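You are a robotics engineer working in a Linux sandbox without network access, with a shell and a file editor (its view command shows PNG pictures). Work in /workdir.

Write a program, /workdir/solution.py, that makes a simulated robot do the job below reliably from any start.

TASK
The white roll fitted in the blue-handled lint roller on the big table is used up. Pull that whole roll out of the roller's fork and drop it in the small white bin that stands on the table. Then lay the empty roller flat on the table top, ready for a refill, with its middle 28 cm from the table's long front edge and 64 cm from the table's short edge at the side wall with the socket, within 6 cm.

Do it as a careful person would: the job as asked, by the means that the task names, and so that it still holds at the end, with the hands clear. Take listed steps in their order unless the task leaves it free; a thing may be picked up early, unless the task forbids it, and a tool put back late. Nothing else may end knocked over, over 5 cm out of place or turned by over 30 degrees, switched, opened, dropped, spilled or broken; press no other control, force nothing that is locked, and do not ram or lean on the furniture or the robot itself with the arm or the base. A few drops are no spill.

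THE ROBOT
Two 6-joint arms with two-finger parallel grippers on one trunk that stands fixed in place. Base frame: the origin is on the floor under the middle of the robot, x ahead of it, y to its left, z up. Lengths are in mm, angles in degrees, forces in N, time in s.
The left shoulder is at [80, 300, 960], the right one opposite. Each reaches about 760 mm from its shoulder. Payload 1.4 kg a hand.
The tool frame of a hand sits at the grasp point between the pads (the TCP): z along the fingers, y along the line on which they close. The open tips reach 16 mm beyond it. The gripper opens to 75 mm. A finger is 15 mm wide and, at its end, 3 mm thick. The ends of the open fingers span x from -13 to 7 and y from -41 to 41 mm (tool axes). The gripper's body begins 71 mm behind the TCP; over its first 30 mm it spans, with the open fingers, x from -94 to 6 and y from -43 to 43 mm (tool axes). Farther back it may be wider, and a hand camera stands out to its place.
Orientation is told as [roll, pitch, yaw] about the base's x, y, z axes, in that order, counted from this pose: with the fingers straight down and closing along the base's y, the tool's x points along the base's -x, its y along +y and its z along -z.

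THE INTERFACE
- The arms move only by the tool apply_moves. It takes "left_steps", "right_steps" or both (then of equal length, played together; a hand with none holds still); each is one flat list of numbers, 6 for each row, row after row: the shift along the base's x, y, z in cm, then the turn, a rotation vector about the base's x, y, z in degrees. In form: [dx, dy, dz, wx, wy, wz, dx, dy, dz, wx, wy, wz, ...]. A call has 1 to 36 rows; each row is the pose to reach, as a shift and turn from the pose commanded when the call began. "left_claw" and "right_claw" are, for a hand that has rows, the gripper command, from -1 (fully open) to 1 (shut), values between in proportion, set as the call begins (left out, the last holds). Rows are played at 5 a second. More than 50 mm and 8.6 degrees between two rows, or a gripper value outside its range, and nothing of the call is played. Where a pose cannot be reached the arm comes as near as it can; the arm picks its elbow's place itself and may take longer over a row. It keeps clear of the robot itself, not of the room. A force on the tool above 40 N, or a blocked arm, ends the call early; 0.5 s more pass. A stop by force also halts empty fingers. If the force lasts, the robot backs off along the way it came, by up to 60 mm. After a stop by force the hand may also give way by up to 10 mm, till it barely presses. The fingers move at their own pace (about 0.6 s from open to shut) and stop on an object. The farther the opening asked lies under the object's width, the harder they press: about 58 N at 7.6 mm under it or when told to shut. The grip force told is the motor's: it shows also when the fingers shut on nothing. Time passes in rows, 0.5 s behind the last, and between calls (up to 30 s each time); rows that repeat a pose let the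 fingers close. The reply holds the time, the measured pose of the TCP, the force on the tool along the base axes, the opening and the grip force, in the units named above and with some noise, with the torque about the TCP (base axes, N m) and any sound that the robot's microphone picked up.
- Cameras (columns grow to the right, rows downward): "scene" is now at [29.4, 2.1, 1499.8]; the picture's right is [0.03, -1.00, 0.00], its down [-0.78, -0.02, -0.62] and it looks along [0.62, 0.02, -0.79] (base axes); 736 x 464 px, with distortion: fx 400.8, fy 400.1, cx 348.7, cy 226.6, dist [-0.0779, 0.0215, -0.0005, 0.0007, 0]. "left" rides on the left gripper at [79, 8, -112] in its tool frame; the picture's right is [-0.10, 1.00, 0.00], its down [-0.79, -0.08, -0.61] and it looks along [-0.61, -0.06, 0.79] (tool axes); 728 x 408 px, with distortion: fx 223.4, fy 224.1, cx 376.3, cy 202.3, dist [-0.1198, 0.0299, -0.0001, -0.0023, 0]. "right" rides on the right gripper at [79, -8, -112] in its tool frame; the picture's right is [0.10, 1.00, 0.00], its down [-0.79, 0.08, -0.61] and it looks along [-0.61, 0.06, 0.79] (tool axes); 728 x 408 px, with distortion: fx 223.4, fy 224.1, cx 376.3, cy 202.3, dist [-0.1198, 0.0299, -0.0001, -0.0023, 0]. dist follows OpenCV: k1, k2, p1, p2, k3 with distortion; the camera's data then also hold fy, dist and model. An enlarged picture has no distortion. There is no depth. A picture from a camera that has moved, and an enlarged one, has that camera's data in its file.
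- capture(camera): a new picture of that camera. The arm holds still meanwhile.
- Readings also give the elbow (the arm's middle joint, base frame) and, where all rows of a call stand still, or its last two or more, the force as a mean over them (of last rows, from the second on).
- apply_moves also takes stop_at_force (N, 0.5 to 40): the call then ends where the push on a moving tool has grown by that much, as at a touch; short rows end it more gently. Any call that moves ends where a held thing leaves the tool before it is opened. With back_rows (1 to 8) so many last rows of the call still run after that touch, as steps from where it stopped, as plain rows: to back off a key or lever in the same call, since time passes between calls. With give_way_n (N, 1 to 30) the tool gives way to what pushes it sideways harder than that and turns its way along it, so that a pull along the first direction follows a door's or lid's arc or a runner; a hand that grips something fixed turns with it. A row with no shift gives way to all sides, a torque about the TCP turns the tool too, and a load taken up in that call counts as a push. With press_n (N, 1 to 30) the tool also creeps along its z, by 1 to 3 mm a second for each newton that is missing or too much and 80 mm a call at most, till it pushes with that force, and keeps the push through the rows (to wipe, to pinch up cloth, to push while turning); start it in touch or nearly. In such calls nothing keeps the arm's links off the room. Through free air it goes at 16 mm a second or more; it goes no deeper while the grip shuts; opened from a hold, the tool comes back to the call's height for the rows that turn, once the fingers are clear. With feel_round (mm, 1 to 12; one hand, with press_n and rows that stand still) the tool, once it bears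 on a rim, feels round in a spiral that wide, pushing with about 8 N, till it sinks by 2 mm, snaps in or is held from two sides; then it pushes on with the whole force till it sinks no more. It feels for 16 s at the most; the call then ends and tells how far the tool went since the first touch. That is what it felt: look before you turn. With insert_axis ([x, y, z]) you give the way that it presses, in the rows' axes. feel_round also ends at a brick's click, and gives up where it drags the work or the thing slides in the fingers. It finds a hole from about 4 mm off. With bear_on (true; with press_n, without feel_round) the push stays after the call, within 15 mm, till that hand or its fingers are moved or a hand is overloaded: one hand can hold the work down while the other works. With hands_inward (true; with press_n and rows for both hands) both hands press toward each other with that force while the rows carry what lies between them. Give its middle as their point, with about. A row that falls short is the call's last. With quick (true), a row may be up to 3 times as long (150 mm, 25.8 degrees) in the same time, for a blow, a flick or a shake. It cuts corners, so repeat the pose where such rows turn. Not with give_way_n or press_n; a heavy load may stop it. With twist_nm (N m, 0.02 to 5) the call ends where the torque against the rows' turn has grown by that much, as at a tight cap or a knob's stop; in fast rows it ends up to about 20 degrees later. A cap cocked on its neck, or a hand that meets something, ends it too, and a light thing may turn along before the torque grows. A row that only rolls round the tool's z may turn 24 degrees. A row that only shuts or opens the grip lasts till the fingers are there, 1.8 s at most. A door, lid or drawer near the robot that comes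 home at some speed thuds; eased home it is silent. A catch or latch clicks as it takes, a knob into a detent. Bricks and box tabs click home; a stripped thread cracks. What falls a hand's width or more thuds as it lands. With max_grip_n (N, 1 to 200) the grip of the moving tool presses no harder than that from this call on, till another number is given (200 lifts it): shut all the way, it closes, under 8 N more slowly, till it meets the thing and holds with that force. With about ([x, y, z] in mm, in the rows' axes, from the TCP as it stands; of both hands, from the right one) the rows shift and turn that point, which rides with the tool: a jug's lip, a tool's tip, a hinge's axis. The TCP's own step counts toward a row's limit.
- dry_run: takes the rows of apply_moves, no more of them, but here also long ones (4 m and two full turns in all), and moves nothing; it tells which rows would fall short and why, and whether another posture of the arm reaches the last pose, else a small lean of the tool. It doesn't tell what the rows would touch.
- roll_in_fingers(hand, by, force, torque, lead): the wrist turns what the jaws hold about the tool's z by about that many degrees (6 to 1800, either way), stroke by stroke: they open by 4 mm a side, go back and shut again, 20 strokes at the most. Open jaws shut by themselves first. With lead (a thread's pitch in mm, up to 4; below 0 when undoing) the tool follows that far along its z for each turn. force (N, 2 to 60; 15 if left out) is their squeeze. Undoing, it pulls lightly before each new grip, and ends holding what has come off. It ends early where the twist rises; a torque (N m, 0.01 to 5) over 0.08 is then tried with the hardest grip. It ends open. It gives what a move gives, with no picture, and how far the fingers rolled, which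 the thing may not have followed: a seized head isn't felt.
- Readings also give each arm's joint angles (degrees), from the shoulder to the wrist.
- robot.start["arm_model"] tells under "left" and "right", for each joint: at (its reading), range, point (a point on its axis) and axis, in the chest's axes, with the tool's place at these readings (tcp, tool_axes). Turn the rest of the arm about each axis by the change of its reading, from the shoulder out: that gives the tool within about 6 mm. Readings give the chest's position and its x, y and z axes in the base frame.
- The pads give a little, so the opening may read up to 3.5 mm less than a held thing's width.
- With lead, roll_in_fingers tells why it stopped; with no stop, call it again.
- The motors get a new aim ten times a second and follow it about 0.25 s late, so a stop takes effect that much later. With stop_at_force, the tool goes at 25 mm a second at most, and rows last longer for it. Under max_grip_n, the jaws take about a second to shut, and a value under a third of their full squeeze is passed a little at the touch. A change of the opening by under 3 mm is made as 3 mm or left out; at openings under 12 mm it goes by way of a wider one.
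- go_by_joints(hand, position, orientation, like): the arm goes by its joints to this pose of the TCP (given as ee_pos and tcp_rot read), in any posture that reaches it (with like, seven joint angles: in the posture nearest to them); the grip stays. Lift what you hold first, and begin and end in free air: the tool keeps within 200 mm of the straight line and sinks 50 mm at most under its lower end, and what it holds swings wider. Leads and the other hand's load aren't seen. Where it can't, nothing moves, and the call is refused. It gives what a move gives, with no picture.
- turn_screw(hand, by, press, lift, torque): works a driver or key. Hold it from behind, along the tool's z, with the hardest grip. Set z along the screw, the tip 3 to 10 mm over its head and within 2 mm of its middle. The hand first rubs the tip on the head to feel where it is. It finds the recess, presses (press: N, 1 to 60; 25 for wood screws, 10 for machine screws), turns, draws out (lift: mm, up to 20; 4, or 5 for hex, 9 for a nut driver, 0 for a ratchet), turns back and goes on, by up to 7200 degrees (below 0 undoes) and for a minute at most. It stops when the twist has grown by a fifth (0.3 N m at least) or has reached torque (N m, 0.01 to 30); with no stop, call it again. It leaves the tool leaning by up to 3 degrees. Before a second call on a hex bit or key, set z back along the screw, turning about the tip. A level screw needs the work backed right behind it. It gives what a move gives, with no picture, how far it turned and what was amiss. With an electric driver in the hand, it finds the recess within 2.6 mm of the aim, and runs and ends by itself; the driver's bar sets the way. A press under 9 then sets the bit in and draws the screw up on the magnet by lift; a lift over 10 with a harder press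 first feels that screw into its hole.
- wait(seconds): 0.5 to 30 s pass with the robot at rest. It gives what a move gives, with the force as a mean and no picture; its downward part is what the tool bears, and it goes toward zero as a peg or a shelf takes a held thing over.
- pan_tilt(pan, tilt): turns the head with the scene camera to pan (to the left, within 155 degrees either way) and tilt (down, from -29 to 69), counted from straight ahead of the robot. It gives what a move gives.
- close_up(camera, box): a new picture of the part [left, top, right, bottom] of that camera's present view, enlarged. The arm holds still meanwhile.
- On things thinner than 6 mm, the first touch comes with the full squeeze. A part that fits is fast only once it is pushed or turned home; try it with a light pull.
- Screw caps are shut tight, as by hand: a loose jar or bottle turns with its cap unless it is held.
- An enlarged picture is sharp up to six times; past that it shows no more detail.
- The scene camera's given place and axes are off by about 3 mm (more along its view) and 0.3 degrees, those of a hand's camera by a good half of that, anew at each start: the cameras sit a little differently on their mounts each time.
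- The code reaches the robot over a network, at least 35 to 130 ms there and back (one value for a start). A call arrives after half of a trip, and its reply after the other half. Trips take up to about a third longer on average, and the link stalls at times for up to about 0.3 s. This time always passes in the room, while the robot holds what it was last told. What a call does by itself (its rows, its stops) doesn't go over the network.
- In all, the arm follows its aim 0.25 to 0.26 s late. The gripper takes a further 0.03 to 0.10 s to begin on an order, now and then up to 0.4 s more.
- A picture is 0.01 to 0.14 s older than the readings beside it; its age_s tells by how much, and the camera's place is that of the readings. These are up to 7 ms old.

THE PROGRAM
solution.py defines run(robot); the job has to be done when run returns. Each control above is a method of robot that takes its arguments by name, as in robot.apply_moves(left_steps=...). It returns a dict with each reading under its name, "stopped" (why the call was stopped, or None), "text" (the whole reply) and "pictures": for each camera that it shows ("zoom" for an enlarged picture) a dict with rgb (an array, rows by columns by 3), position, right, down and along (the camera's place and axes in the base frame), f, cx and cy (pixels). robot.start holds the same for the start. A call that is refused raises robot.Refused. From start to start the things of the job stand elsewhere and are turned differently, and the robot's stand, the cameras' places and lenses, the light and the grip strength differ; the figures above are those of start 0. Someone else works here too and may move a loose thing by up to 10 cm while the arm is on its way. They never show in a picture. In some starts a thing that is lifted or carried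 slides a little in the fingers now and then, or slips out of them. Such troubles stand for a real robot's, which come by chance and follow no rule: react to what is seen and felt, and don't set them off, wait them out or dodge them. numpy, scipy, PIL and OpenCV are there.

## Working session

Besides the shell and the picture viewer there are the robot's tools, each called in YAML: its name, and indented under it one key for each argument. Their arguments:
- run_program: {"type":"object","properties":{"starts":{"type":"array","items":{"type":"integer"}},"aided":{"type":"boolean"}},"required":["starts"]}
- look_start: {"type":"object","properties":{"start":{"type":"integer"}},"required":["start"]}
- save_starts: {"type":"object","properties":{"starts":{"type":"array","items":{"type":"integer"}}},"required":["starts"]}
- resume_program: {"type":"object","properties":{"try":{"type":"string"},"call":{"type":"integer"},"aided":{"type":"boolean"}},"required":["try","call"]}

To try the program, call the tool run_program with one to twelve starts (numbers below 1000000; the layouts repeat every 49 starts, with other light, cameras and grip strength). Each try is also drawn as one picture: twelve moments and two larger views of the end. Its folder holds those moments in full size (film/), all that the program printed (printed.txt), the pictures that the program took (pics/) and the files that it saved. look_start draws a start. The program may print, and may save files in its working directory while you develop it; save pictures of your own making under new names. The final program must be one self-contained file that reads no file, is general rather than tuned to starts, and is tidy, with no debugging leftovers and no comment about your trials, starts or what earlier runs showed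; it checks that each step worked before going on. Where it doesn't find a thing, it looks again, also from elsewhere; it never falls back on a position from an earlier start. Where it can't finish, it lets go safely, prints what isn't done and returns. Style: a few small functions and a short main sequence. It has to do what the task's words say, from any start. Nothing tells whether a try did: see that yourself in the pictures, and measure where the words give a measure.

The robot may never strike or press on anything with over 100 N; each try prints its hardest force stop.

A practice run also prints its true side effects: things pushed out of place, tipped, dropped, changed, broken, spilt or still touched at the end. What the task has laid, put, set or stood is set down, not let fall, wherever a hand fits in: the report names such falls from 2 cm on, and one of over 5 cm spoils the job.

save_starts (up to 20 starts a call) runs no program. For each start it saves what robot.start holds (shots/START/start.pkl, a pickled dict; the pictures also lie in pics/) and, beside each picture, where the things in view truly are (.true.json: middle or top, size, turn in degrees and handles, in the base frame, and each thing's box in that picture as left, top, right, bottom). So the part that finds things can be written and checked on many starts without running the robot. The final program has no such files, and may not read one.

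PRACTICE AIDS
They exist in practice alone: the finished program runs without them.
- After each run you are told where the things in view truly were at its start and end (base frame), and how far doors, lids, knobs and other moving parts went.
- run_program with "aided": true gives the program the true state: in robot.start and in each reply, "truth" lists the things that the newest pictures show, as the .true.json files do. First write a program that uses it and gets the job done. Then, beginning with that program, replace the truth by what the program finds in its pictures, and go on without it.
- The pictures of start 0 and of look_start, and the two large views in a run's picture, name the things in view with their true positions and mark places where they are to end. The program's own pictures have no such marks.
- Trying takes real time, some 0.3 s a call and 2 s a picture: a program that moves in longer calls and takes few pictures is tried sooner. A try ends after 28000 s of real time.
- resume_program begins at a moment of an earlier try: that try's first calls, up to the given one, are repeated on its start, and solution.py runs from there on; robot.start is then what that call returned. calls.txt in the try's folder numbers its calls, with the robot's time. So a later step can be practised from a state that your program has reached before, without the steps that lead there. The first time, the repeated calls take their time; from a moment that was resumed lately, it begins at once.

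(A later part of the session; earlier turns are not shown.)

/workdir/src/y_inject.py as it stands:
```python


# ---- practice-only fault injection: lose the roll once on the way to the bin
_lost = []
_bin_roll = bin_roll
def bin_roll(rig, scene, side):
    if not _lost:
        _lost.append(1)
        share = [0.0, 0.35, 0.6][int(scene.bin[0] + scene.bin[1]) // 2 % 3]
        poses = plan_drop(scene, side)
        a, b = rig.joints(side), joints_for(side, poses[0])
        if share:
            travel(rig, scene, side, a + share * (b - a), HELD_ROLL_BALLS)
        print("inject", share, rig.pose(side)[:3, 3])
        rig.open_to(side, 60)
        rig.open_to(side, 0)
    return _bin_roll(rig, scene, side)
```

```bash
cd /workdir && cat build.sh && wc -l src/*.py && cat src/a_kin.py
```

```text
#!/bin/bash
cd /workdir
python3 - "$1" <<'PY'
import sys
parts=[open(f'src/{n}.py').read().strip('\n') for n in ('a_kin','b_see','c_plan','d_act')]
text='\n\n\n'.join(parts)+'\n'
if sys.argv[1]=='inject': text+=open('src/y_inject.py').read()
if sys.argv[1]!='final': text+=open('src/z_debug.py').read()
open('solution.py','w').write(text)
compile(text,'solution.py','exec')
print(len(text.split('\n')),'lines')
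PY
  133 src/a_kin.py
  303 src/b_see.py
  211 src/c_plan.py
  334 src/d_act.py
   17 src/y_inject.py
   58 src/z_debug.py
 1056 total
"""Pull the used roll out of the lint roller, drop it in the bin, lay the empty roller at its place.

Lengths are in mm, angles in degrees, forces in N. Poses are 4x4 matrices in the base frame;
the geometry functions also take stacks of them. The roller's own frame lies on the table under
the middle of the axle, with x along the handle and z up.
"""
import itertools
import re
from collections import namedtuple

import cv2
import numpy as np
from scipy import ndimage
from scipy.optimize import least_squares
from scipy.spatial.transform import Rotation

# ---------------------------------------------------------------- the job and its things

FROM_FRONT, FROM_SIDE, TOLERANCE = 280.0, 640.0, 60.0
TABLE_Z = 760.0
BIN_HEIGHT, BIN_FOOT, BIN_RIM = 120.0, 48.0, 61.0
ROLL_RADIUS, ROLL_HALF = 19.0, 50.0
ROLLER_MIDDLE = np.array([73.0, 0.0, 0.0])
HANDLE_WIDTHS, FORK_WIDTHS, ROLL_WIDTHS = (12.0, 23.0), (5.0, 16.0), (30.0, 44.0)
WORK_CENTRE = np.array([450.0, 60.0])
HOLDER, PULLER = "left", "right"
MOST_STEPS = 12


class Trouble(Exception):
    """A step did not work; the scene has to be looked at again."""


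# ---------------------------------------------------------------- poses and the arms' build

ARM_AXIS = {"left": np.array([60.0, 300.0, 960.0]), "right": np.array([60.0, -300.0, 960.0])}
SHOULDER, UPPER_ARM, FOREARM, WRIST = 20.0, 264.0, 252.2, 74.0
ELBOW_STRAIGHT = 13.74
TCP_OFFSET = np.array([44.0, 0.0, 166.3])
JOINT_LOW = np.array([-140.0, -30.0, 22.0, -88.0, -88.0, -118.0])
JOINT_HIGH = np.array([140.0, 118.0, 160.0, 88.0, 88.0, 118.0])
JOINT_STIFFNESS = np.array([80.0, 80.0, 80.0, 10.0, 10.0, 10.0]) * 1000  # N mm per radian
UP = np.array([0.0, 0.0, 1.0])
DOWN = np.diag([-1.0, 1.0, -1.0, 1.0])


def shift(x=0.0, y=0.0, z=0.0):
    offset = np.stack(np.broadcast_arrays(x, y, z), -1)
    pose = np.tile(np.eye(4), offset.shape[:-1] + (1, 1))
    pose[..., :3, 3] = offset
    return pose


def turn(axis, angle):
    angle = np.radians(angle)
    i, j = {"x": (1, 2), "y": (2, 0), "z": (0, 1)}[axis]
    pose = np.tile(np.eye(4), np.shape(angle) + (1, 1))
    pose[..., i, i] = pose[..., j, j] = np.cos(angle)
    pose[..., j, i], pose[..., i, j] = np.sin(angle), -np.sin(angle)
    return pose


def on_table(x, y, angle):
    return shift(x, y, TABLE_Z) @ turn("z", angle)


def heading(pose):
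    return np.degrees(np.arctan2(pose[..., 1, 0], pose[..., 0, 0]))


def place(pose, points):
    """Points given in the frame of a pose, in the base frame."""
    points = np.asarray(points, float)
    if points.ndim == 1:
        return pose[..., :3, :3] @ points + pose[..., :3, 3]
    return points @ np.swapaxes(pose[..., :3, :3], -1, -2) + pose[..., None, :3, 3]


def difference(start, end):
    """The shift and the rotation vector, in the base's axes, that lead from one pose to another."""
    spin = Rotation.from_matrix(end[:3, :3] @ start[:3, :3].T).as_rotvec(degrees=True)
    return np.concatenate([end[:3, 3] - start[:3, 3], spin])


def moved(pose, change):
    result = shift(*change[:3]) @ pose
    result[:3, :3] = Rotation.from_rotvec(change[3:], degrees=True).as_matrix() @ pose[:3, :3]
    return result


def links(side, joints):
    """The frames of the elbow, of the wrist's two links and of the tool."""
    swing, lean, bend, pitch, yaw, roll = np.moveaxis(joints, -1, 0)
    elbow = (shift(*ARM_AXIS[side]) @ turn("z", swing) @ shift(x=SHOULDER) @ turn("y", lean)
             @ shift(z=UPPER_ARM) @ turn("y", bend - ELBOW_STRAIGHT))
    wrist = elbow @ shift(z=FOREARM) @ turn("y", pitch + ELBOW_STRAIGHT - 180) @ shift(z=-WRIST)
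    tool = wrist @ turn("x", yaw) @ turn("z", roll) @ DOWN @ shift(*TCP_OFFSET)
    return elbow, wrist, tool


def tool_pose(side, joints):
    return links(side, joints)[2]


def joints_for(side, tool):
    """The elbow-up joint angles for a tool pose; beyond the arm's reach the elbow is straight."""
    wrist = place(tool, -TCP_OFFSET) - ARM_AXIS[side]
    swing = np.degrees(np.arctan2(wrist[..., 1], wrist[..., 0]))
    m = turn("z", -swing) @ tool @ DOWN
    tip = np.arctan2(m[..., 0, 2], m[..., 2, 2])
    out = np.hypot(wrist[..., 0], wrist[..., 1]) - SHOULDER + WRIST * np.sin(tip)
    up = wrist[..., 2] + WRIST * np.cos(tip)
    bend = np.arccos(np.clip((out**2 + up**2 - UPPER_ARM**2 - FOREARM**2)
                             / (2 * UPPER_ARM * FOREARM), -1, 1))
    lean = np.arctan2(out, up) - np.arctan2(FOREARM * np.sin(bend), UPPER_ARM + FOREARM * np.cos(bend))
    bend = bend + np.radians(ELBOW_STRAIGHT)
    angles = [lean, bend, tip + np.pi - lean - bend, -np.arcsin(np.clip(m[..., 1, 2], -1, 1)),
              np.arctan2(m[..., 1, 0], m[..., 1, 1])]
    return np.stack([swing] + [np.degrees(a) for a in angles], -1)


def joint_room(joints):
    """Degrees left to the nearest joint limit, where 2 mm short of the full stretch count as one."""
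    slack = (UPPER_ARM + FOREARM) * (1 - np.cos(np.radians(joints[..., 2] - ELBOW_STRAIGHT) / 2))
    return np.minimum(np.minimum(joints - JOINT_LOW, JOINT_HIGH - joints).min(-1), slack / 2)


def pushing(side, tool, force):
    """The pose to command so that the soft arm stays at a pose and exerts a force there."""
    joints = joints_for(side, tool)
    nearby = tool_pose(side, joints[..., None, :] + 0.01 * np.eye(6))[..., :3, 3]
    levers = (nearby - tool_pose(side, joints)[..., None, :3, 3]) / np.radians(0.01)
    return tool_pose(side, joints + np.degrees(levers @ force / JOINT_STIFFNESS))
```

```bash
cd /workdir && cat src/b_see.py
```

```text
# ---------------------------------------------------------------- seeing

CELL, EDGE_BLUR = 2.0, 3.5
GRID = np.stack(np.meshgrid(np.arange(210.0, 1200.0, CELL), np.arange(-700.0, 500.0, CELL), indexing="ij"), -1)

# Middle line of the blue frame: x, y, half width. Its height falls from the axle to the tail.
YOKE = np.array([[11.5, 56.6, 4.3], [18.4, 55.7, 4.3], [25.4, 53.4, 4.3], [31.2, 49.3, 4.3],
                 [36.4, 43.6, 4.3], [39.6, 36.5, 4.3], [42.3, 28.5, 4.3], [43.6, 20.5, 4.3]])
HANDLE = np.array([[x, 0, np.interp(x, [62, 92, 132], [8, 7.6, 9.3])] for x in range(64, 129, 8)])
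TAIL = np.array([[148.4, -1, 4.7], [148.4, 1, 4.7]])  # the bridge behind the hanging hole
BARS = [YOKE, YOKE * [1, -1, 1], HANDLE, TAIL]
OUTLINE = np.vstack(BARS)
ALONG = np.vstack([np.gradient(bar[:, :2], axis=0) for bar in BARS])
AXLE_HEIGHT = {True: 18.7, False: 9.5}  # with and without the roll
TAIL_X, TAIL_HEIGHT = 148.0, 5.0
ROLL_RIMS = np.array([place(shift(0, y, ROLL_RADIUS) @ turn("y", a), ROLL_RADIUS * UP)
                      for y in (-ROLL_HALF, ROLL_HALF) for a in range(0, 360, 15)])
SIGHT_SPREAD = np.array([1, 1, 0.5, 0.25, 0.25, 0.25])  # of a thing's place and turn, for each mm of doubt

# The roller as balls: x, y, z, radius.
FRAME_BALLS = np.array([[x, y, 12, r] for x, y, r in [*OUTLINE[1::2], (140, 0, 10), (0, 55, 9), (0, -55, 9)]])
ROLL_BALLS = np.array([[0, y, ROLL_RADIUS, ROLL_RADIUS + 2] for y in (-40, -14, 14, 40)])
FOOTPRINT = {False: FRAME_BALLS, True: np.vstack([FRAME_BALLS, ROLL_BALLS])}

Roller = namedtuple("Roller", "pose loaded")
Scene = namedtuple("Scene", "roller bin goal bare raised binned loose_roll")


def bin_radius(height):
    return np.interp(height, [0, BIN_HEIGHT], [BIN_FOOT, BIN_RIM])


def pixels(picture, points):
    """Where points appear in a picture; far outside it for those out of view."""
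    ray = np.asarray(points, float) - picture["position"]
    depth = np.maximum(ray @ picture["along"], 1e-6)
    x, y = ray @ picture["right"] / depth, ray @ picture["down"] / depth
    k1, k2, p1, p2, k3 = picture.get("dist", np.zeros(5))
    rr = np.minimum(x * x + y * y, 6.0)
    gain = 1 + rr * (k1 + rr * (k2 + rr * k3))
    x, y = x * gain + 2 * p1 * x * y + p2 * (rr + 2 * x * x), y * gain + p1 * (rr + 2 * y * y) + 2 * p2 * x * y
    uv = np.stack([picture["cx"] + picture["f"] * x, picture["cy"] + picture.get("fy", picture["f"]) * y], -1)
    return np.clip(uv, -1e4, 1e4)


def colours(picture, uv):
    """Logarithmic colours at a 2-D array of pixels; NaN outside the picture."""
    image = np.log(cv2.GaussianBlur(picture["rgb"].astype(np.float32), (0, 0), 0.7) + 4)
    return cv2.remap(image, uv.astype(np.float32), None, cv2.INTER_LINEAR,
                     borderMode=cv2.BORDER_CONSTANT, borderValue=(np.nan,) * 3)


def blanked(picture, balls):
    """The picture without what these balls (x, y, z, radius) cover."""
    rgb = picture["rgb"].astype(np.float32)
    for ball, uv in zip(balls, pixels(picture, balls[:, :3])):
        radius = picture["f"] * (ball[3] + 6) / max((ball[:3] - picture["position"]) @ picture["along"], 100)
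        cv2.circle(rgb, (int(uv[0]), int(uv[1])), int(radius), (np.nan,) * 3, -1)
    return {**picture, "rgb": rgb}


def top_view(picture, height, grid=GRID):
    """The picture laid onto a level plane at this height over the table."""
    return colours(picture, pixels(picture, np.dstack([grid, np.full(grid.shape[:2], TABLE_Z + height)])))


def square(centre, reach, count):
    steps = np.linspace(-reach, reach, count)
    return np.stack(np.meshgrid(steps, steps), -1) + centre[:2]


def wood_colour(picture, centre, reach):
    """The table's colour, as the commonest one around a place."""
    view = top_view(picture, 0, square(centre, reach, 40)).reshape(-1, 3)
    view = view[~np.isnan(view[:, 0])]
    if len(view) < 100:
        raise Trouble("the table is out of view")
    view = view[view[:, 1] > np.percentile(view[:, 1], 30)]
    blueness = view[:, 2] - view[:, 1]
    return np.median(view[blueness <= np.percentile(blueness, 50)], axis=0)


def tints(view, wood):
    """Lightness, redness and blueness against the wood, which cancels light and colour cast."""
    red, green, blue = np.moveaxis(view - wood, -1, 0)
    return green, red - green, blue - green


def is_wood(view, wood):
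    light, red, blue = tints(cv2.GaussianBlur(view, (0, 0), 1.0), wood)
    return (light > -1.0) & (light < 0.35) & (np.abs(red) < 0.13) & (blue < 0.13) & (blue > -0.2)


def blue_share(view, wood):
    _, red, blue = tints(view, wood)
    return np.nan_to_num(np.clip(np.minimum(-red, blue) / 0.36, 0, 1.3))


def is_white(view, wood):
    light, red, blue = tints(view, wood)
    return (light > 0.5) & (np.abs(red) < 0.15) & (blue > 0.12)


def find_corner(picture, wood):
    """The table's front corner at the side wall: x runs along the front edge to it, y into the table."""
    view = top_view(picture, 0)
    labels, _ = ndimage.label(ndimage.binary_opening(is_wood(view, wood), iterations=2))
    areas = np.bincount(labels.ravel())
    top = (areas[labels] * CELL**2 > 4000) & (labels > 0)
    seen = ndimage.binary_erosion(~np.isnan(view[..., 0]), iterations=6)
    border = GRID[top & ~ndimage.binary_erosion(top) & seen]
    if len(border) < 300:
        return None
    reach = turn("z", np.arange(360))[:, :2, 0] @ border.T
    outmost = np.percentile(reach, 98, axis=1)
    on_edge = np.abs(reach - outmost[:, None] + 3) < 8
    length = on_edge.sum(1)
    angle = np.argmax(np.roll(length, 90) * length * (np.roll(outmost, 90) < 0))
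    side, front = border[on_edge[angle]], border[on_edge[angle - 90]]
    if min(len(side), len(front)) < 80:
        return None

    def off_edges(corner):
        axes = turn("z", corner[2])[:2, :2]
        return np.concatenate([(side - corner[:2]) @ axes[:, 0] + EDGE_BLUR, (front - corner[:2]) @ axes[:, 1] - EDGE_BLUR])

    corner = least_squares(off_edges, [*side.mean(0), angle], loss="soft_l1").x
    beyond = side + 30 * turn("z", corner[2])[:2, 0]
    light, _, blue = tints(top_view(picture, 0, beyond[None]), wood)
    return on_table(*corner) if np.mean((light > -0.75) & (blue > 0.3)) > 0.6 else None


def find_bin(picture, wood, near=None):
    """The middle of the bin's foot, from the light ring of its rim; near a place, part of the ring will do."""
    light, red, blue = tints(top_view(picture, BIN_HEIGHT), wood)
    pale = (light > 0.2) & (np.abs(red) < 0.12) & (blue > 0.08) & (blue < 0.3)
    votes = np.zeros(light.shape)
    directions = turn("z", np.arange(0, 360, 10))[:, :2, 0]
    for direction in directions:
        rim, outside = (np.rint(-direction * r / CELL).astype(int) for r in (BIN_RIM - 3, BIN_RIM + 3))
        step = np.nan_to_num(np.roll(light, rim, (0, 1)) - np.roll(light, outside, (0, 1)))
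        votes += np.roll(pale, rim, (0, 1)) * np.clip(step / 0.3, 0, 1) / len(directions)
    votes = ndimage.gaussian_filter(votes, 1.0)
    if near is not None:
        votes *= np.where(np.linalg.norm(GRID - near, axis=-1) < 125, 1.35, 0)
    best = np.unravel_index(np.argmax(votes), votes.shape)
    return GRID[best] if votes[best] > 0.48 else None


def roll_in_bin(picture, bin_at):
    """Whether sharp outlines break the smooth shading of the bin's inside."""
    mouth = square(bin_at, 50, 101)
    edges = ndimage.gaussian_gradient_magnitude(top_view(picture, BIN_HEIGHT, mouth)[..., 1], 1.0)
    return bool(np.mean(edges[np.linalg.norm(mouth - bin_at, axis=-1) < 47] > 0.025) > 0.08)


def best_match(evidence, inside, outside, where=True):
    """Score and pose at which a pattern's inner points lie on the evidence and its outer ones off it."""
    size = int(np.linalg.norm(np.vstack([inside, outside]), axis=1).max() / CELL) + 2
    best = (-1.0, None)
    for angle in range(0, 360, 5):
        kernel = np.zeros((2 * size + 1,) * 2, np.float32)
        for points, sign in ((inside, 1), (outside, -1)):
            cells = np.rint(points @ turn("z", angle)[:2, :2].T / CELL).astype(int) + size
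            np.add.at(kernel, tuple(cells.T), sign / len(points))
        score = cv2.filter2D(evidence.astype(np.float32), -1, kernel, borderType=cv2.BORDER_CONSTANT) * where
        cell = np.unravel_index(np.argmax(score), score.shape)
        if score[cell] > best[0]:
            best = (score[cell], on_table(*GRID[cell], angle))
    return best


def spot_roller(picture, wood):
    """The roller's rough pose, or None."""
    across = ALONG[:, ::-1] * [1, -1] / np.linalg.norm(ALONG, axis=1, keepdims=True) * (OUTLINE[:, 2:] + 8)
    middle = OUTLINE[:, :2] - ROLLER_MIDDLE[:2]
    score, pose = best_match(blue_share(top_view(picture, 12), wood), middle,
                             np.vstack([middle + across, middle - across]))
    return pose @ shift(*-ROLLER_MIDDLE) if score > 0.4 else None


def frame_line(loaded):
    height = np.interp(OUTLINE[:, 0], [0, TAIL_X], [AXLE_HEIGHT[loaded], TAIL_HEIGHT])
    return np.column_stack([OUTLINE[:, :2], height])


def bar_middles(picture, wood, pose, loaded, reach):
    """Scan across the frame's bars: which points were found, their pixels and the scans' directions."""
    line = frame_line(loaded)
    points = place(pose, line)
    uv = pixels(picture, points)
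    tangent = pixels(picture, place(pose, line + 0.1 * np.pad(ALONG, ((0, 0), (0, 1))))) - uv
    normal = tangent[:, ::-1] * [1, -1] / (np.linalg.norm(tangent, axis=1, keepdims=True) + 1e-9)
    normal *= picture["f"] / np.maximum((points - picture["position"]) @ picture["along"], 30)[:, None]
    steps = np.arange(-reach - 14, reach + 14, 0.25)
    blue = blue_share(colours(picture, uv[:, None] + steps[:, None] * normal[:, None]), wood)
    blue = ndimage.gaussian_filter1d(blue, 2)
    blue = blue > np.maximum(0.45, 0.58 * blue.max(1, keepdims=True))
    found, offsets = [], []
    for i, row in enumerate(ndimage.binary_closing(blue, np.ones((1, 15), bool))):
        edges = steps[np.flatnonzero(np.diff(row, prepend=False, append=False)).clip(max=len(steps) - 1)]
        runs = [(a + b) / 2 for a, b in edges.reshape(-1, 2)
                if 0.7 < (b - a) / (2 * OUTLINE[i, 2]) < 1.6 and abs(a + b) / 2 < reach]
        if runs:
            found.append(i)
            offsets.append(min(runs, key=abs))
    return found, uv[found] + np.array(offsets)[:, None] * normal[found], normal[found]


def fit_roller(picture, guess, loaded, spread, start=None):
    """Fit the frame to a picture; spread is how far each of the guess's six numbers may be off."""
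    wood = wood_colour(picture, place(guess, ROLLER_MIDDLE), 110)
    change = np.zeros(6) if start is None else difference(guess, start)
    for reach in (9, 6, 3):
        found, seen, normal = bar_middles(picture, wood, moved(guess, change), loaded, reach)
        if len(found) < 7:
            return None

        def misfit(change):
            gap = pixels(picture, place(moved(guess, change), frame_line(loaded)[found])) - seen
            across = (gap * normal).sum(1) / (normal**2).sum(1)
            return np.concatenate([np.arcsinh(across / 0.6), change / spread])

        fit = least_squares(misfit, change)
        change = fit.x
    return moved(guess, change) if np.sum(np.abs(fit.fun[:len(found)]) < 1.4) >= 8 else None


def sight_roller(picture, guess, loaded, doubt):
    """The roller's pose as a hand's camera sees it, which takes in that arm's own errors; or None."""
    steps = np.linspace(-3, 3, 31) * doubt
    offsets = np.array(list(itertools.product(steps, steps, (-0.6 * doubt, 0, 0.6 * doubt))))
    tries = shift(*offsets.T) @ guess
    view = colours(picture, pixels(picture, place(tries, frame_line(loaded))))
    score = blue_share(view, wood_colour(picture, place(guess, ROLLER_MIDDLE), 110)).clip(max=0.8).mean(1)
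    start = tries[np.argmax(score - 0.01 * np.linalg.norm(offsets, axis=1) / doubt)]
    return fit_roller(picture, guess, loaded, doubt * SIGHT_SPREAD, start)


def holds_roll(picture, wood, pose):
    """Whether the white roll is in the fork."""
    core = np.array([[[x, y, ROLL_RADIUS + 8] for y in range(-40, 41, 8)] for x in (-4, 0, 4)])
    return bool(is_white(colours(picture, pixels(picture, place(pose, core))), wood).mean() > 0.55)


def find_roll(picture, wood, where):
    """The pose of a roll that lies loose on the table, its axis along y; or None."""
    inside = np.array(list(itertools.product((-9, 0, 9), range(-40, 41, 8))))
    outside = np.vstack([inside[inside[:, 0] != 0] * [3.6, 1], list(itertools.product(range(-12, 13, 6), (-68, 68)))])
    white = is_white(top_view(picture, 1.7 * ROLL_RADIUS), wood)
    score, pose = best_match(ndimage.gaussian_filter(white * 1.0, 3), inside, outside, where)
    return pose if score > 0.55 else None


def sight_roll(picture, guess, doubt):
    """The loose roll's pose as a hand's camera sees it, from its outline in light and shade; or None."""
    uv = np.dstack(np.meshgrid(*map(np.arange, picture["rgb"].shape[1::-1])))
    light, red, blue = tints(colours(picture, uv), wood_colour(picture, guess[:3, 3], 110))
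    labels, _ = ndimage.label(ndimage.binary_opening((blue > 0.15) & (light + 2 * blue > 0.35) & (red > -0.25), iterations=3))
    expected = pixels(picture, place(guess, ROLL_RIMS * [1.5, 1, 1])).astype(np.int32)
    hits = labels[(cv2.fillConvexPoly(np.zeros(labels.shape), cv2.convexHull(expected), 1) > 0) & (labels > 0)]
    if not len(hits):
        return None
    directions = turn("z", np.arange(0, 360, 15))[:, 0, :2].T
    outline = (uv[labels == np.bincount(hits).argmax()] @ directions).max(0)

    def misfit(change):
        model = (pixels(picture, place(moved(guess, change), ROLL_RIMS)) @ directions).max(0)
        return np.concatenate([np.arcsinh((model - outline) / 2), change / (doubt * SIGHT_SPREAD)])

    fit = least_squares(misfit, np.zeros(6))
    return moved(guess, fit.x) if np.mean(np.abs(fit.fun[:-6]) < 1.4) > 0.6 else None


def distance_to(mask):
    return ndimage.distance_transform_edt(~mask) * CELL


def behind_bin(picture, bin_at):
    """The part of the table that the bin hides."""
    eye = picture["position"] - [0, 0, TABLE_Z]
    hidden = np.zeros(GRID.shape[:2], bool)
    for height in np.linspace(0, BIN_HEIGHT, 9):
        scale = eye[2] / (eye[2] - height)
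        hidden |= np.linalg.norm(GRID - eye[:2] - (bin_at - eye[:2]) * scale, axis=-1) < bin_radius(height) * scale + 8
    return hidden


def map_table(picture, wood, roller, bin_at):
    """Maps of the distance to the nearest spot that is not bare table, and to the nearest raised thing."""
    view = top_view(picture, 0)
    local = place(np.linalg.inv(roller.pose), np.dstack([GRID, np.full(GRID.shape[:2], TABLE_Z)]))
    known = np.linalg.norm(GRID - bin_at, axis=-1) < BIN_FOOT + 28
    for x, y, _, radius in FOOTPRINT[roller.loaded]:
        known |= np.hypot(local[..., 0] - x, local[..., 1] - y) < radius + 26
    hidden = behind_bin(picture, bin_at)
    covered = ndimage.binary_opening(~is_wood(view, wood) & ~known & ~hidden, iterations=2)
    light, red, _ = tints(view, wood)
    raised = ndimage.binary_opening((light > 0.3) & (red < 0.1) & covered, iterations=2)
    unseen = hidden & (distance_to(covered) < 40)
    return distance_to(covered | unseen), distance_to(raised)
```

```bash
cd /workdir && cat src/c_plan.py
```

```text
# ---------------------------------------------------------------- planning

# The arm as balls (x, y, z, radius) in the frames of the elbow, the wrist and the tool.
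ELBOW_BALLS = np.array([[0.2 * (z - 250), 0, z, 46] for z in (0, 60, 120, 180, 240)])
WRIST_BALLS = np.array([[0, 0, 0, 40], [70, 0, 10, 42], [30, 0, 50, 42]])
HAND_BALLS = np.array(
    [[x, y * sign, z, r] for sign in (1, -1) for x, y, z, r in
     [(-3, 20, 4, 10), (-12, 22, -22, 18), (-12, 28, -60, 22), (-45, 28, -60, 22), (-76, 26, -72, 20)]]
    + [[-44, 0, -95, 48], [-44, 0, -130, 36], [30, 0, -118, 18], [79, 0, -112, 26]])
HELD_ROLL_BALLS = np.array([[x, 0, 7, ROLL_RADIUS + 2] for x in (-45, 0, 45)])
RAISED_HEIGHT = 52.0
PLATE_FRONT, PLATE_Z, PLATE_HALF = 175.0, 835.0, 40.0  # the plate on which the arms stand
LIFT, CLEAR, HOVER = 24.0, 55.0, 80.0  # heights for carrying, for leaving and for the first sight
JOINT_STEP = np.array([3.5, 3.5, 4.0, 5.5, 5.5, 5.5])
PARK = {"left": np.array([45.0, 15, 95, 60, 0, 0]), "right": np.array([-45.0, 15, 95, 60, 0, 0])}

Carry = namedtuple("Carry", "side grasp path")


def table_grasp(x, y, camera_turn, tilt):
    """The tool's pose in a thing's frame, with the fingertips on the table to both sides of a point."""
    tips = shift(x, y, 7 * abs(np.sin(np.radians(tilt))))
    return tips @ turn("z", camera_turn) @ turn("y", -tilt) @ DOWN @ shift(z=-16)


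def roll_grasp(camera_turn, tilt, lean):
    """The tool's pose in the roll's frame, leaning about its axis, with the lower fingertip on the table."""
    at_axis = shift(z=ROLL_RADIUS) @ turn("y", lean) @ turn("z", camera_turn) @ turn("y", -tilt) @ DOWN
    lowest = place(at_axis, list(itertools.product((-7, 7), (-29, 29), [0])))[:, 2].min()
    return at_axis @ shift(z=lowest / -at_axis[2, 2] - 16)


# For the pull the hands lean apart, and the puller comes and goes on a slant.
HOLD_GRASP = table_grasp(70, 0, 180, 37)
PULL_GRASP = roll_grasp(-90, 0, -20)
PULL_WAY = np.array([-0.5, 0.0, 1.0])
MOST_PULL, MOST_PRESS = 24, 28

# The loaded roller is carried by its handle; the empty one also by its tail or by an arm of its fork.
CARRY_GRASPS = [table_grasp(x, 0, camera_turn, tilt) for x, camera_turn, tilt in
                ((70, 180, 0), (68, 180, 30), (70, 0, 0), (78, 0, 30), (78, 0, 38))]
FRAME_GRASPS = (CARRY_GRASPS + [table_grasp(125, 0, 180, tilt) for tilt in (0, 35)]
                + [table_grasp(x, 56 * arm, camera_turn - 8 * arm, tilt) for x, camera_turn, tilt in
                   ((14, 180, 0), (14, 0, 0), (11, 180, 30), (17, 0, 30)) for arm in (-1, 1)])
ROLL_GRASPS = [roll_grasp(camera_turn, tilt, lean)
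               for tilt in (0, 15, 30) for lean in (0, -20, 20) for camera_turn in (-90, 90)]


def carried(pose, balls):
    centres = place(pose, balls[:, :3])
    return np.concatenate([centres, np.broadcast_to(balls[:, 3:], centres.shape[:-1] + (1,))], -1)


def arm_balls(side, joints, load=HELD_ROLL_BALLS[:0]):
    sets = (ELBOW_BALLS, WRIST_BALLS, np.vstack([HAND_BALLS, load]))
    return np.concatenate([carried(frame, balls) for frame, balls in zip(links(side, joints), sets)], -2)


def whole_arm(side, joints):
    upper = np.linspace([*ARM_AXIS[side], 46], [*links(side, joints)[0][:3, 3], 52], 5)
    return np.vstack([upper, arm_balls(side, joints, HELD_ROLL_BALLS)])


def map_value(table_map, balls):
    cells = np.rint((balls[..., :2] - GRID[0, 0]) / CELL).astype(int)
    return table_map[cells[..., 0].clip(0, len(GRID) - 1), cells[..., 1].clip(0, GRID.shape[1] - 1)]


def room_gap(scene, balls):
    """The least gap between balls and the bin, the raised things on the table or the robot's plate."""
    height, radius = balls[..., 2] - TABLE_Z, balls[..., 3]
    beside = np.linalg.norm(balls[..., :2] - scene.bin, axis=-1) - bin_radius(height)
    to_bin = np.hypot(beside.clip(0), (height - BIN_HEIGHT).clip(0))
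    to_things = np.hypot(map_value(scene.raised, balls), (height - RAISED_HEIGHT).clip(0))
    to_plate = np.hypot((balls[..., 0] - PLATE_FRONT).clip(0), (np.abs(balls[..., 2] - PLATE_Z) - PLATE_HALF).clip(0))
    return (np.min([to_bin, to_things, to_plate], axis=0) - radius).min(-1)


def ball_gaps(one, other):
    distance = np.linalg.norm(one[..., :, None, :3] - other[..., None, :, :3], axis=-1)
    return distance - one[..., :, None, 3] - other[..., None, :, 3]


def arm_ease(scene, side, tool, heights=(0, HOVER / 2, HOVER)):
    """How freely an arm takes poses and those above them: its least gap, a degree of joint room as 3 mm."""
    ease = np.inf
    for height in heights:
        joints = joints_for(side, shift(z=height) @ tool)
        ease = np.minimum(ease, np.minimum(3 * joint_room(joints), room_gap(scene, arm_balls(side, joints))))
    return ease


def lying_ease(scene, poses):
    """How freely the roller lies at poses on the bare table."""
    balls = carried(poses, FOOTPRINT[scene.roller.loaded])
    return np.minimum((map_value(scene.bare, balls) - balls[..., 3]).min(-1), room_gap(scene, balls))


def off_goal(scene, poses):
    return np.linalg.norm(place(poses, ROLLER_MIDDLE)[..., :2] - scene.goal, axis=-1)


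def pull_ease(scene, poses):
    """How freely both arms can pull the roll out with the roller at these poses."""
    holder, puller = (arm_balls(side, joints_for(side, poses @ grasp))
                      for side, grasp in ((HOLDER, HOLD_GRASP), (PULLER, PULL_GRASP)))
    gaps = ball_gaps(holder, puller)
    gaps[..., -len(HAND_BALLS):, -len(HAND_BALLS):] = np.inf  # the two grasps keep the hands apart
    pressing = pushing(HOLDER, poses @ HOLD_GRASP, -MOST_PRESS * UP)
    to_bin = np.linalg.norm((poses @ PULL_GRASP)[..., :2, 3] - scene.bin, axis=-1)
    return np.min([arm_ease(scene, HOLDER, poses @ HOLD_GRASP), arm_ease(scene, HOLDER, pressing, [0]) + 20,
                   arm_ease(scene, PULLER, poses @ PULL_GRASP), gaps.min((-1, -2)), (to_bin - 100) / 3.5,
                   lying_ease(scene, poses) + 15, off_goal(scene, poses) - 60], axis=0)


def roller_poses(xs, ys, angles):
    """Poses with the roller's middle at all these places and headings."""
    return on_table(*np.array(list(itertools.product(xs, ys, angles))).T) @ shift(*-ROLLER_MIDDLE)


def carry_path(scene, side, grasp, target):
    """The freest low path for the gripped roller, straight or bowed: its ease and the roller's poses."""
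    ends = np.array([scene.roller.pose, target])
    joints = joints_for(side, ends @ grasp)
    by_wrist = np.diff(joints[:, 0] + joints[:, 5])[0]
    spin = (np.diff(heading(ends))[0] - by_wrist + 180) % 360 - 180 + by_wrist
    start, end = place(ends, ROLLER_MIDDLE)[:, :2]
    count = int(max(np.linalg.norm(end - start) / 15, abs(spin) / 6, 8)) + 1
    share = np.linspace(0, 1, count)[:, None]
    bows = np.array([(0, 0), *(r * turn("z", a)[:2, 0] for r in (40, 80, 130) for a in range(0, 360, 45))])
    track = start + share * (end - start) + np.sin(np.pi * share) * bows[:, None]
    paths = on_table(track[..., 0], track[..., 1], heading(ends[0]) + share[:, 0] * spin) @ shift(*-ROLLER_MIDDLE)
    ease = np.minimum(arm_ease(scene, side, paths @ grasp, [LIFT]), lying_ease(scene, paths) + 20)
    ease = np.minimum(ease, room_gap(scene, carried(paths, FOOTPRINT[scene.roller.loaded]))).min(1)
    best = np.argmax(np.minimum(ease, 30) - 0.02 * np.linalg.norm(bows, axis=1))
    return ease[best], paths[best]


def plan_carry(scene, targets, worth, grasps, enough):
    """The best one-handed move of the roller to one of the targets, each worth so much ease; or None."""
    targets, worth = targets[worth > 0], worth[worth > 0]
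    change = np.linalg.inv(scene.roller.pose) @ targets
    effort = np.abs(heading(change)) / 90 + np.linalg.norm(change[:, :2, 3], axis=1) / 200
    options = []
    for side, (rank, grasp) in itertools.product(ARM_AXIS, enumerate(grasps)):
        at_start = arm_ease(scene, side, scene.roller.pose @ grasp)
        if at_start > 0:
            ease = np.minimum(np.minimum(worth, arm_ease(scene, side, targets @ grasp)), min(at_start + 10, enough))
            cost = effort + 0.5 * rank
            options += [(ease[i], cost[i], side, grasp, targets[i]) for i in np.argsort(cost - ease)[:12]]
    best, best_score = None, -np.inf
    for ease, cost, side, grasp, target in sorted(options, key=lambda o: o[1] - o[0]):
        if ease > 0 and ease - cost > best_score:
            on_way, path = carry_path(scene, side, grasp, target)
            if on_way > 0 and min(ease, on_way + 10) - cost > best_score:
                best, best_score = Carry(side, grasp, path), min(ease, on_way + 10) - cost
    return best


def plan_to_work_place(scene):
    """A move that brings the roller to where both hands can work on it."""
    targets = roller_poses(np.arange(280, 521, 15), np.arange(-30, 241, 15), np.arange(70, 161, 10))
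    return plan_carry(scene, targets, pull_ease(scene, targets), CARRY_GRASPS, 40)


def plan_to_goal(scene):
    """A move that lays the roller as near to its place as the bin and the arms' reach allow."""
    steps = np.arange(-48, 49, 8)
    targets = roller_poses(scene.goal[0] + steps, scene.goal[1] + steps, np.arange(0, 360, 10))
    worth = np.minimum(lying_ease(scene, targets), 30 - 0.6 * off_goal(scene, targets))
    return plan_carry(scene, targets, worth, FRAME_GRASPS, 30)


def plan_travel(scene, side, start, end, other_arm, load):
    """Joint angles for a free move: up, across higher than the bin, and down, clear of the other arm."""
    best, best_score = None, -np.inf
    for rises in itertools.product(range(0, 29, 7), repeat=2):
        vias = [q + [0, -rise, 0, np.clip(JOINT_HIGH[3] - 4 - q[3], 0, rise), 0, 0]
                for q, rise in zip((start, end), rises)]
        up, across, down = (np.linspace(a, b, int(np.ceil(np.max(np.abs(b - a) / JOINT_STEP))) + 1)
                            for a, b in zip((start, *vias), (*vias, end)))
        path = np.vstack([up, across[1:], down[1:]])
        balls = arm_balls(side, path, load)
        lowest = (balls[..., 2] - balls[..., 3]).min(-1) - TABLE_Z
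        gap = np.minimum(ball_gaps(balls, other_arm).min((-1, -2)), room_gap(scene, balls) if scene else np.inf)
        over_bin = lowest[len(up) - 1:][:len(across)].min() - BIN_HEIGHT
        score = min(gap.min() - min(gap[0], gap[-1], 45), 0) + 0.5 * min(over_bin - 25, 0) - 0.15 * sum(rises)
        if score > best_score:
            best, best_score = path, score
    return best


def plan_drop(scene, side):
    """Poses with the roll nearly upright: short of the bin, over it, and in its mouth; or None."""
    azimuth, tilt = np.array(list(itertools.product(range(-120, 121, 10), (55, 65, 75)))).T
    mouth = shift(*scene.bin, TABLE_Z + BIN_HEIGHT + 28) @ turn("z", azimuth)
    hand = turn("y", -tilt) @ DOWN @ shift(z=-7)
    lead = 0.6 * ROLL_HALF * np.cos(np.radians(tilt))
    poses = np.array([mouth @ shift(lead - back, 0, up) @ hand for back, up in ((50, 85), (0, 80), (0, 0))])
    joints = joints_for(side, poses)
    room = joint_room(joints).min(0)
    best = np.argmax(np.minimum(room, 15) + 0.2 * tilt - 0.05 * np.abs(joints[-1, :, 4]))
    return poses[:, best] if room[best] > 0 else None


def plan_fetch(scene):
    """The hand and the grasp for taking up the loose roll, or None."""
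    options = [(arm_ease(scene, side, scene.loose_roll @ grasp), side, grasp)
               for side in ARM_AXIS if plan_drop(scene, side) is not None for grasp in ROLL_GRASPS]
    ease, side, grasp = max(options, key=lambda option: min(option[0], 20), default=(0, None, None))
    return (side, grasp) if ease > 0 else None
```

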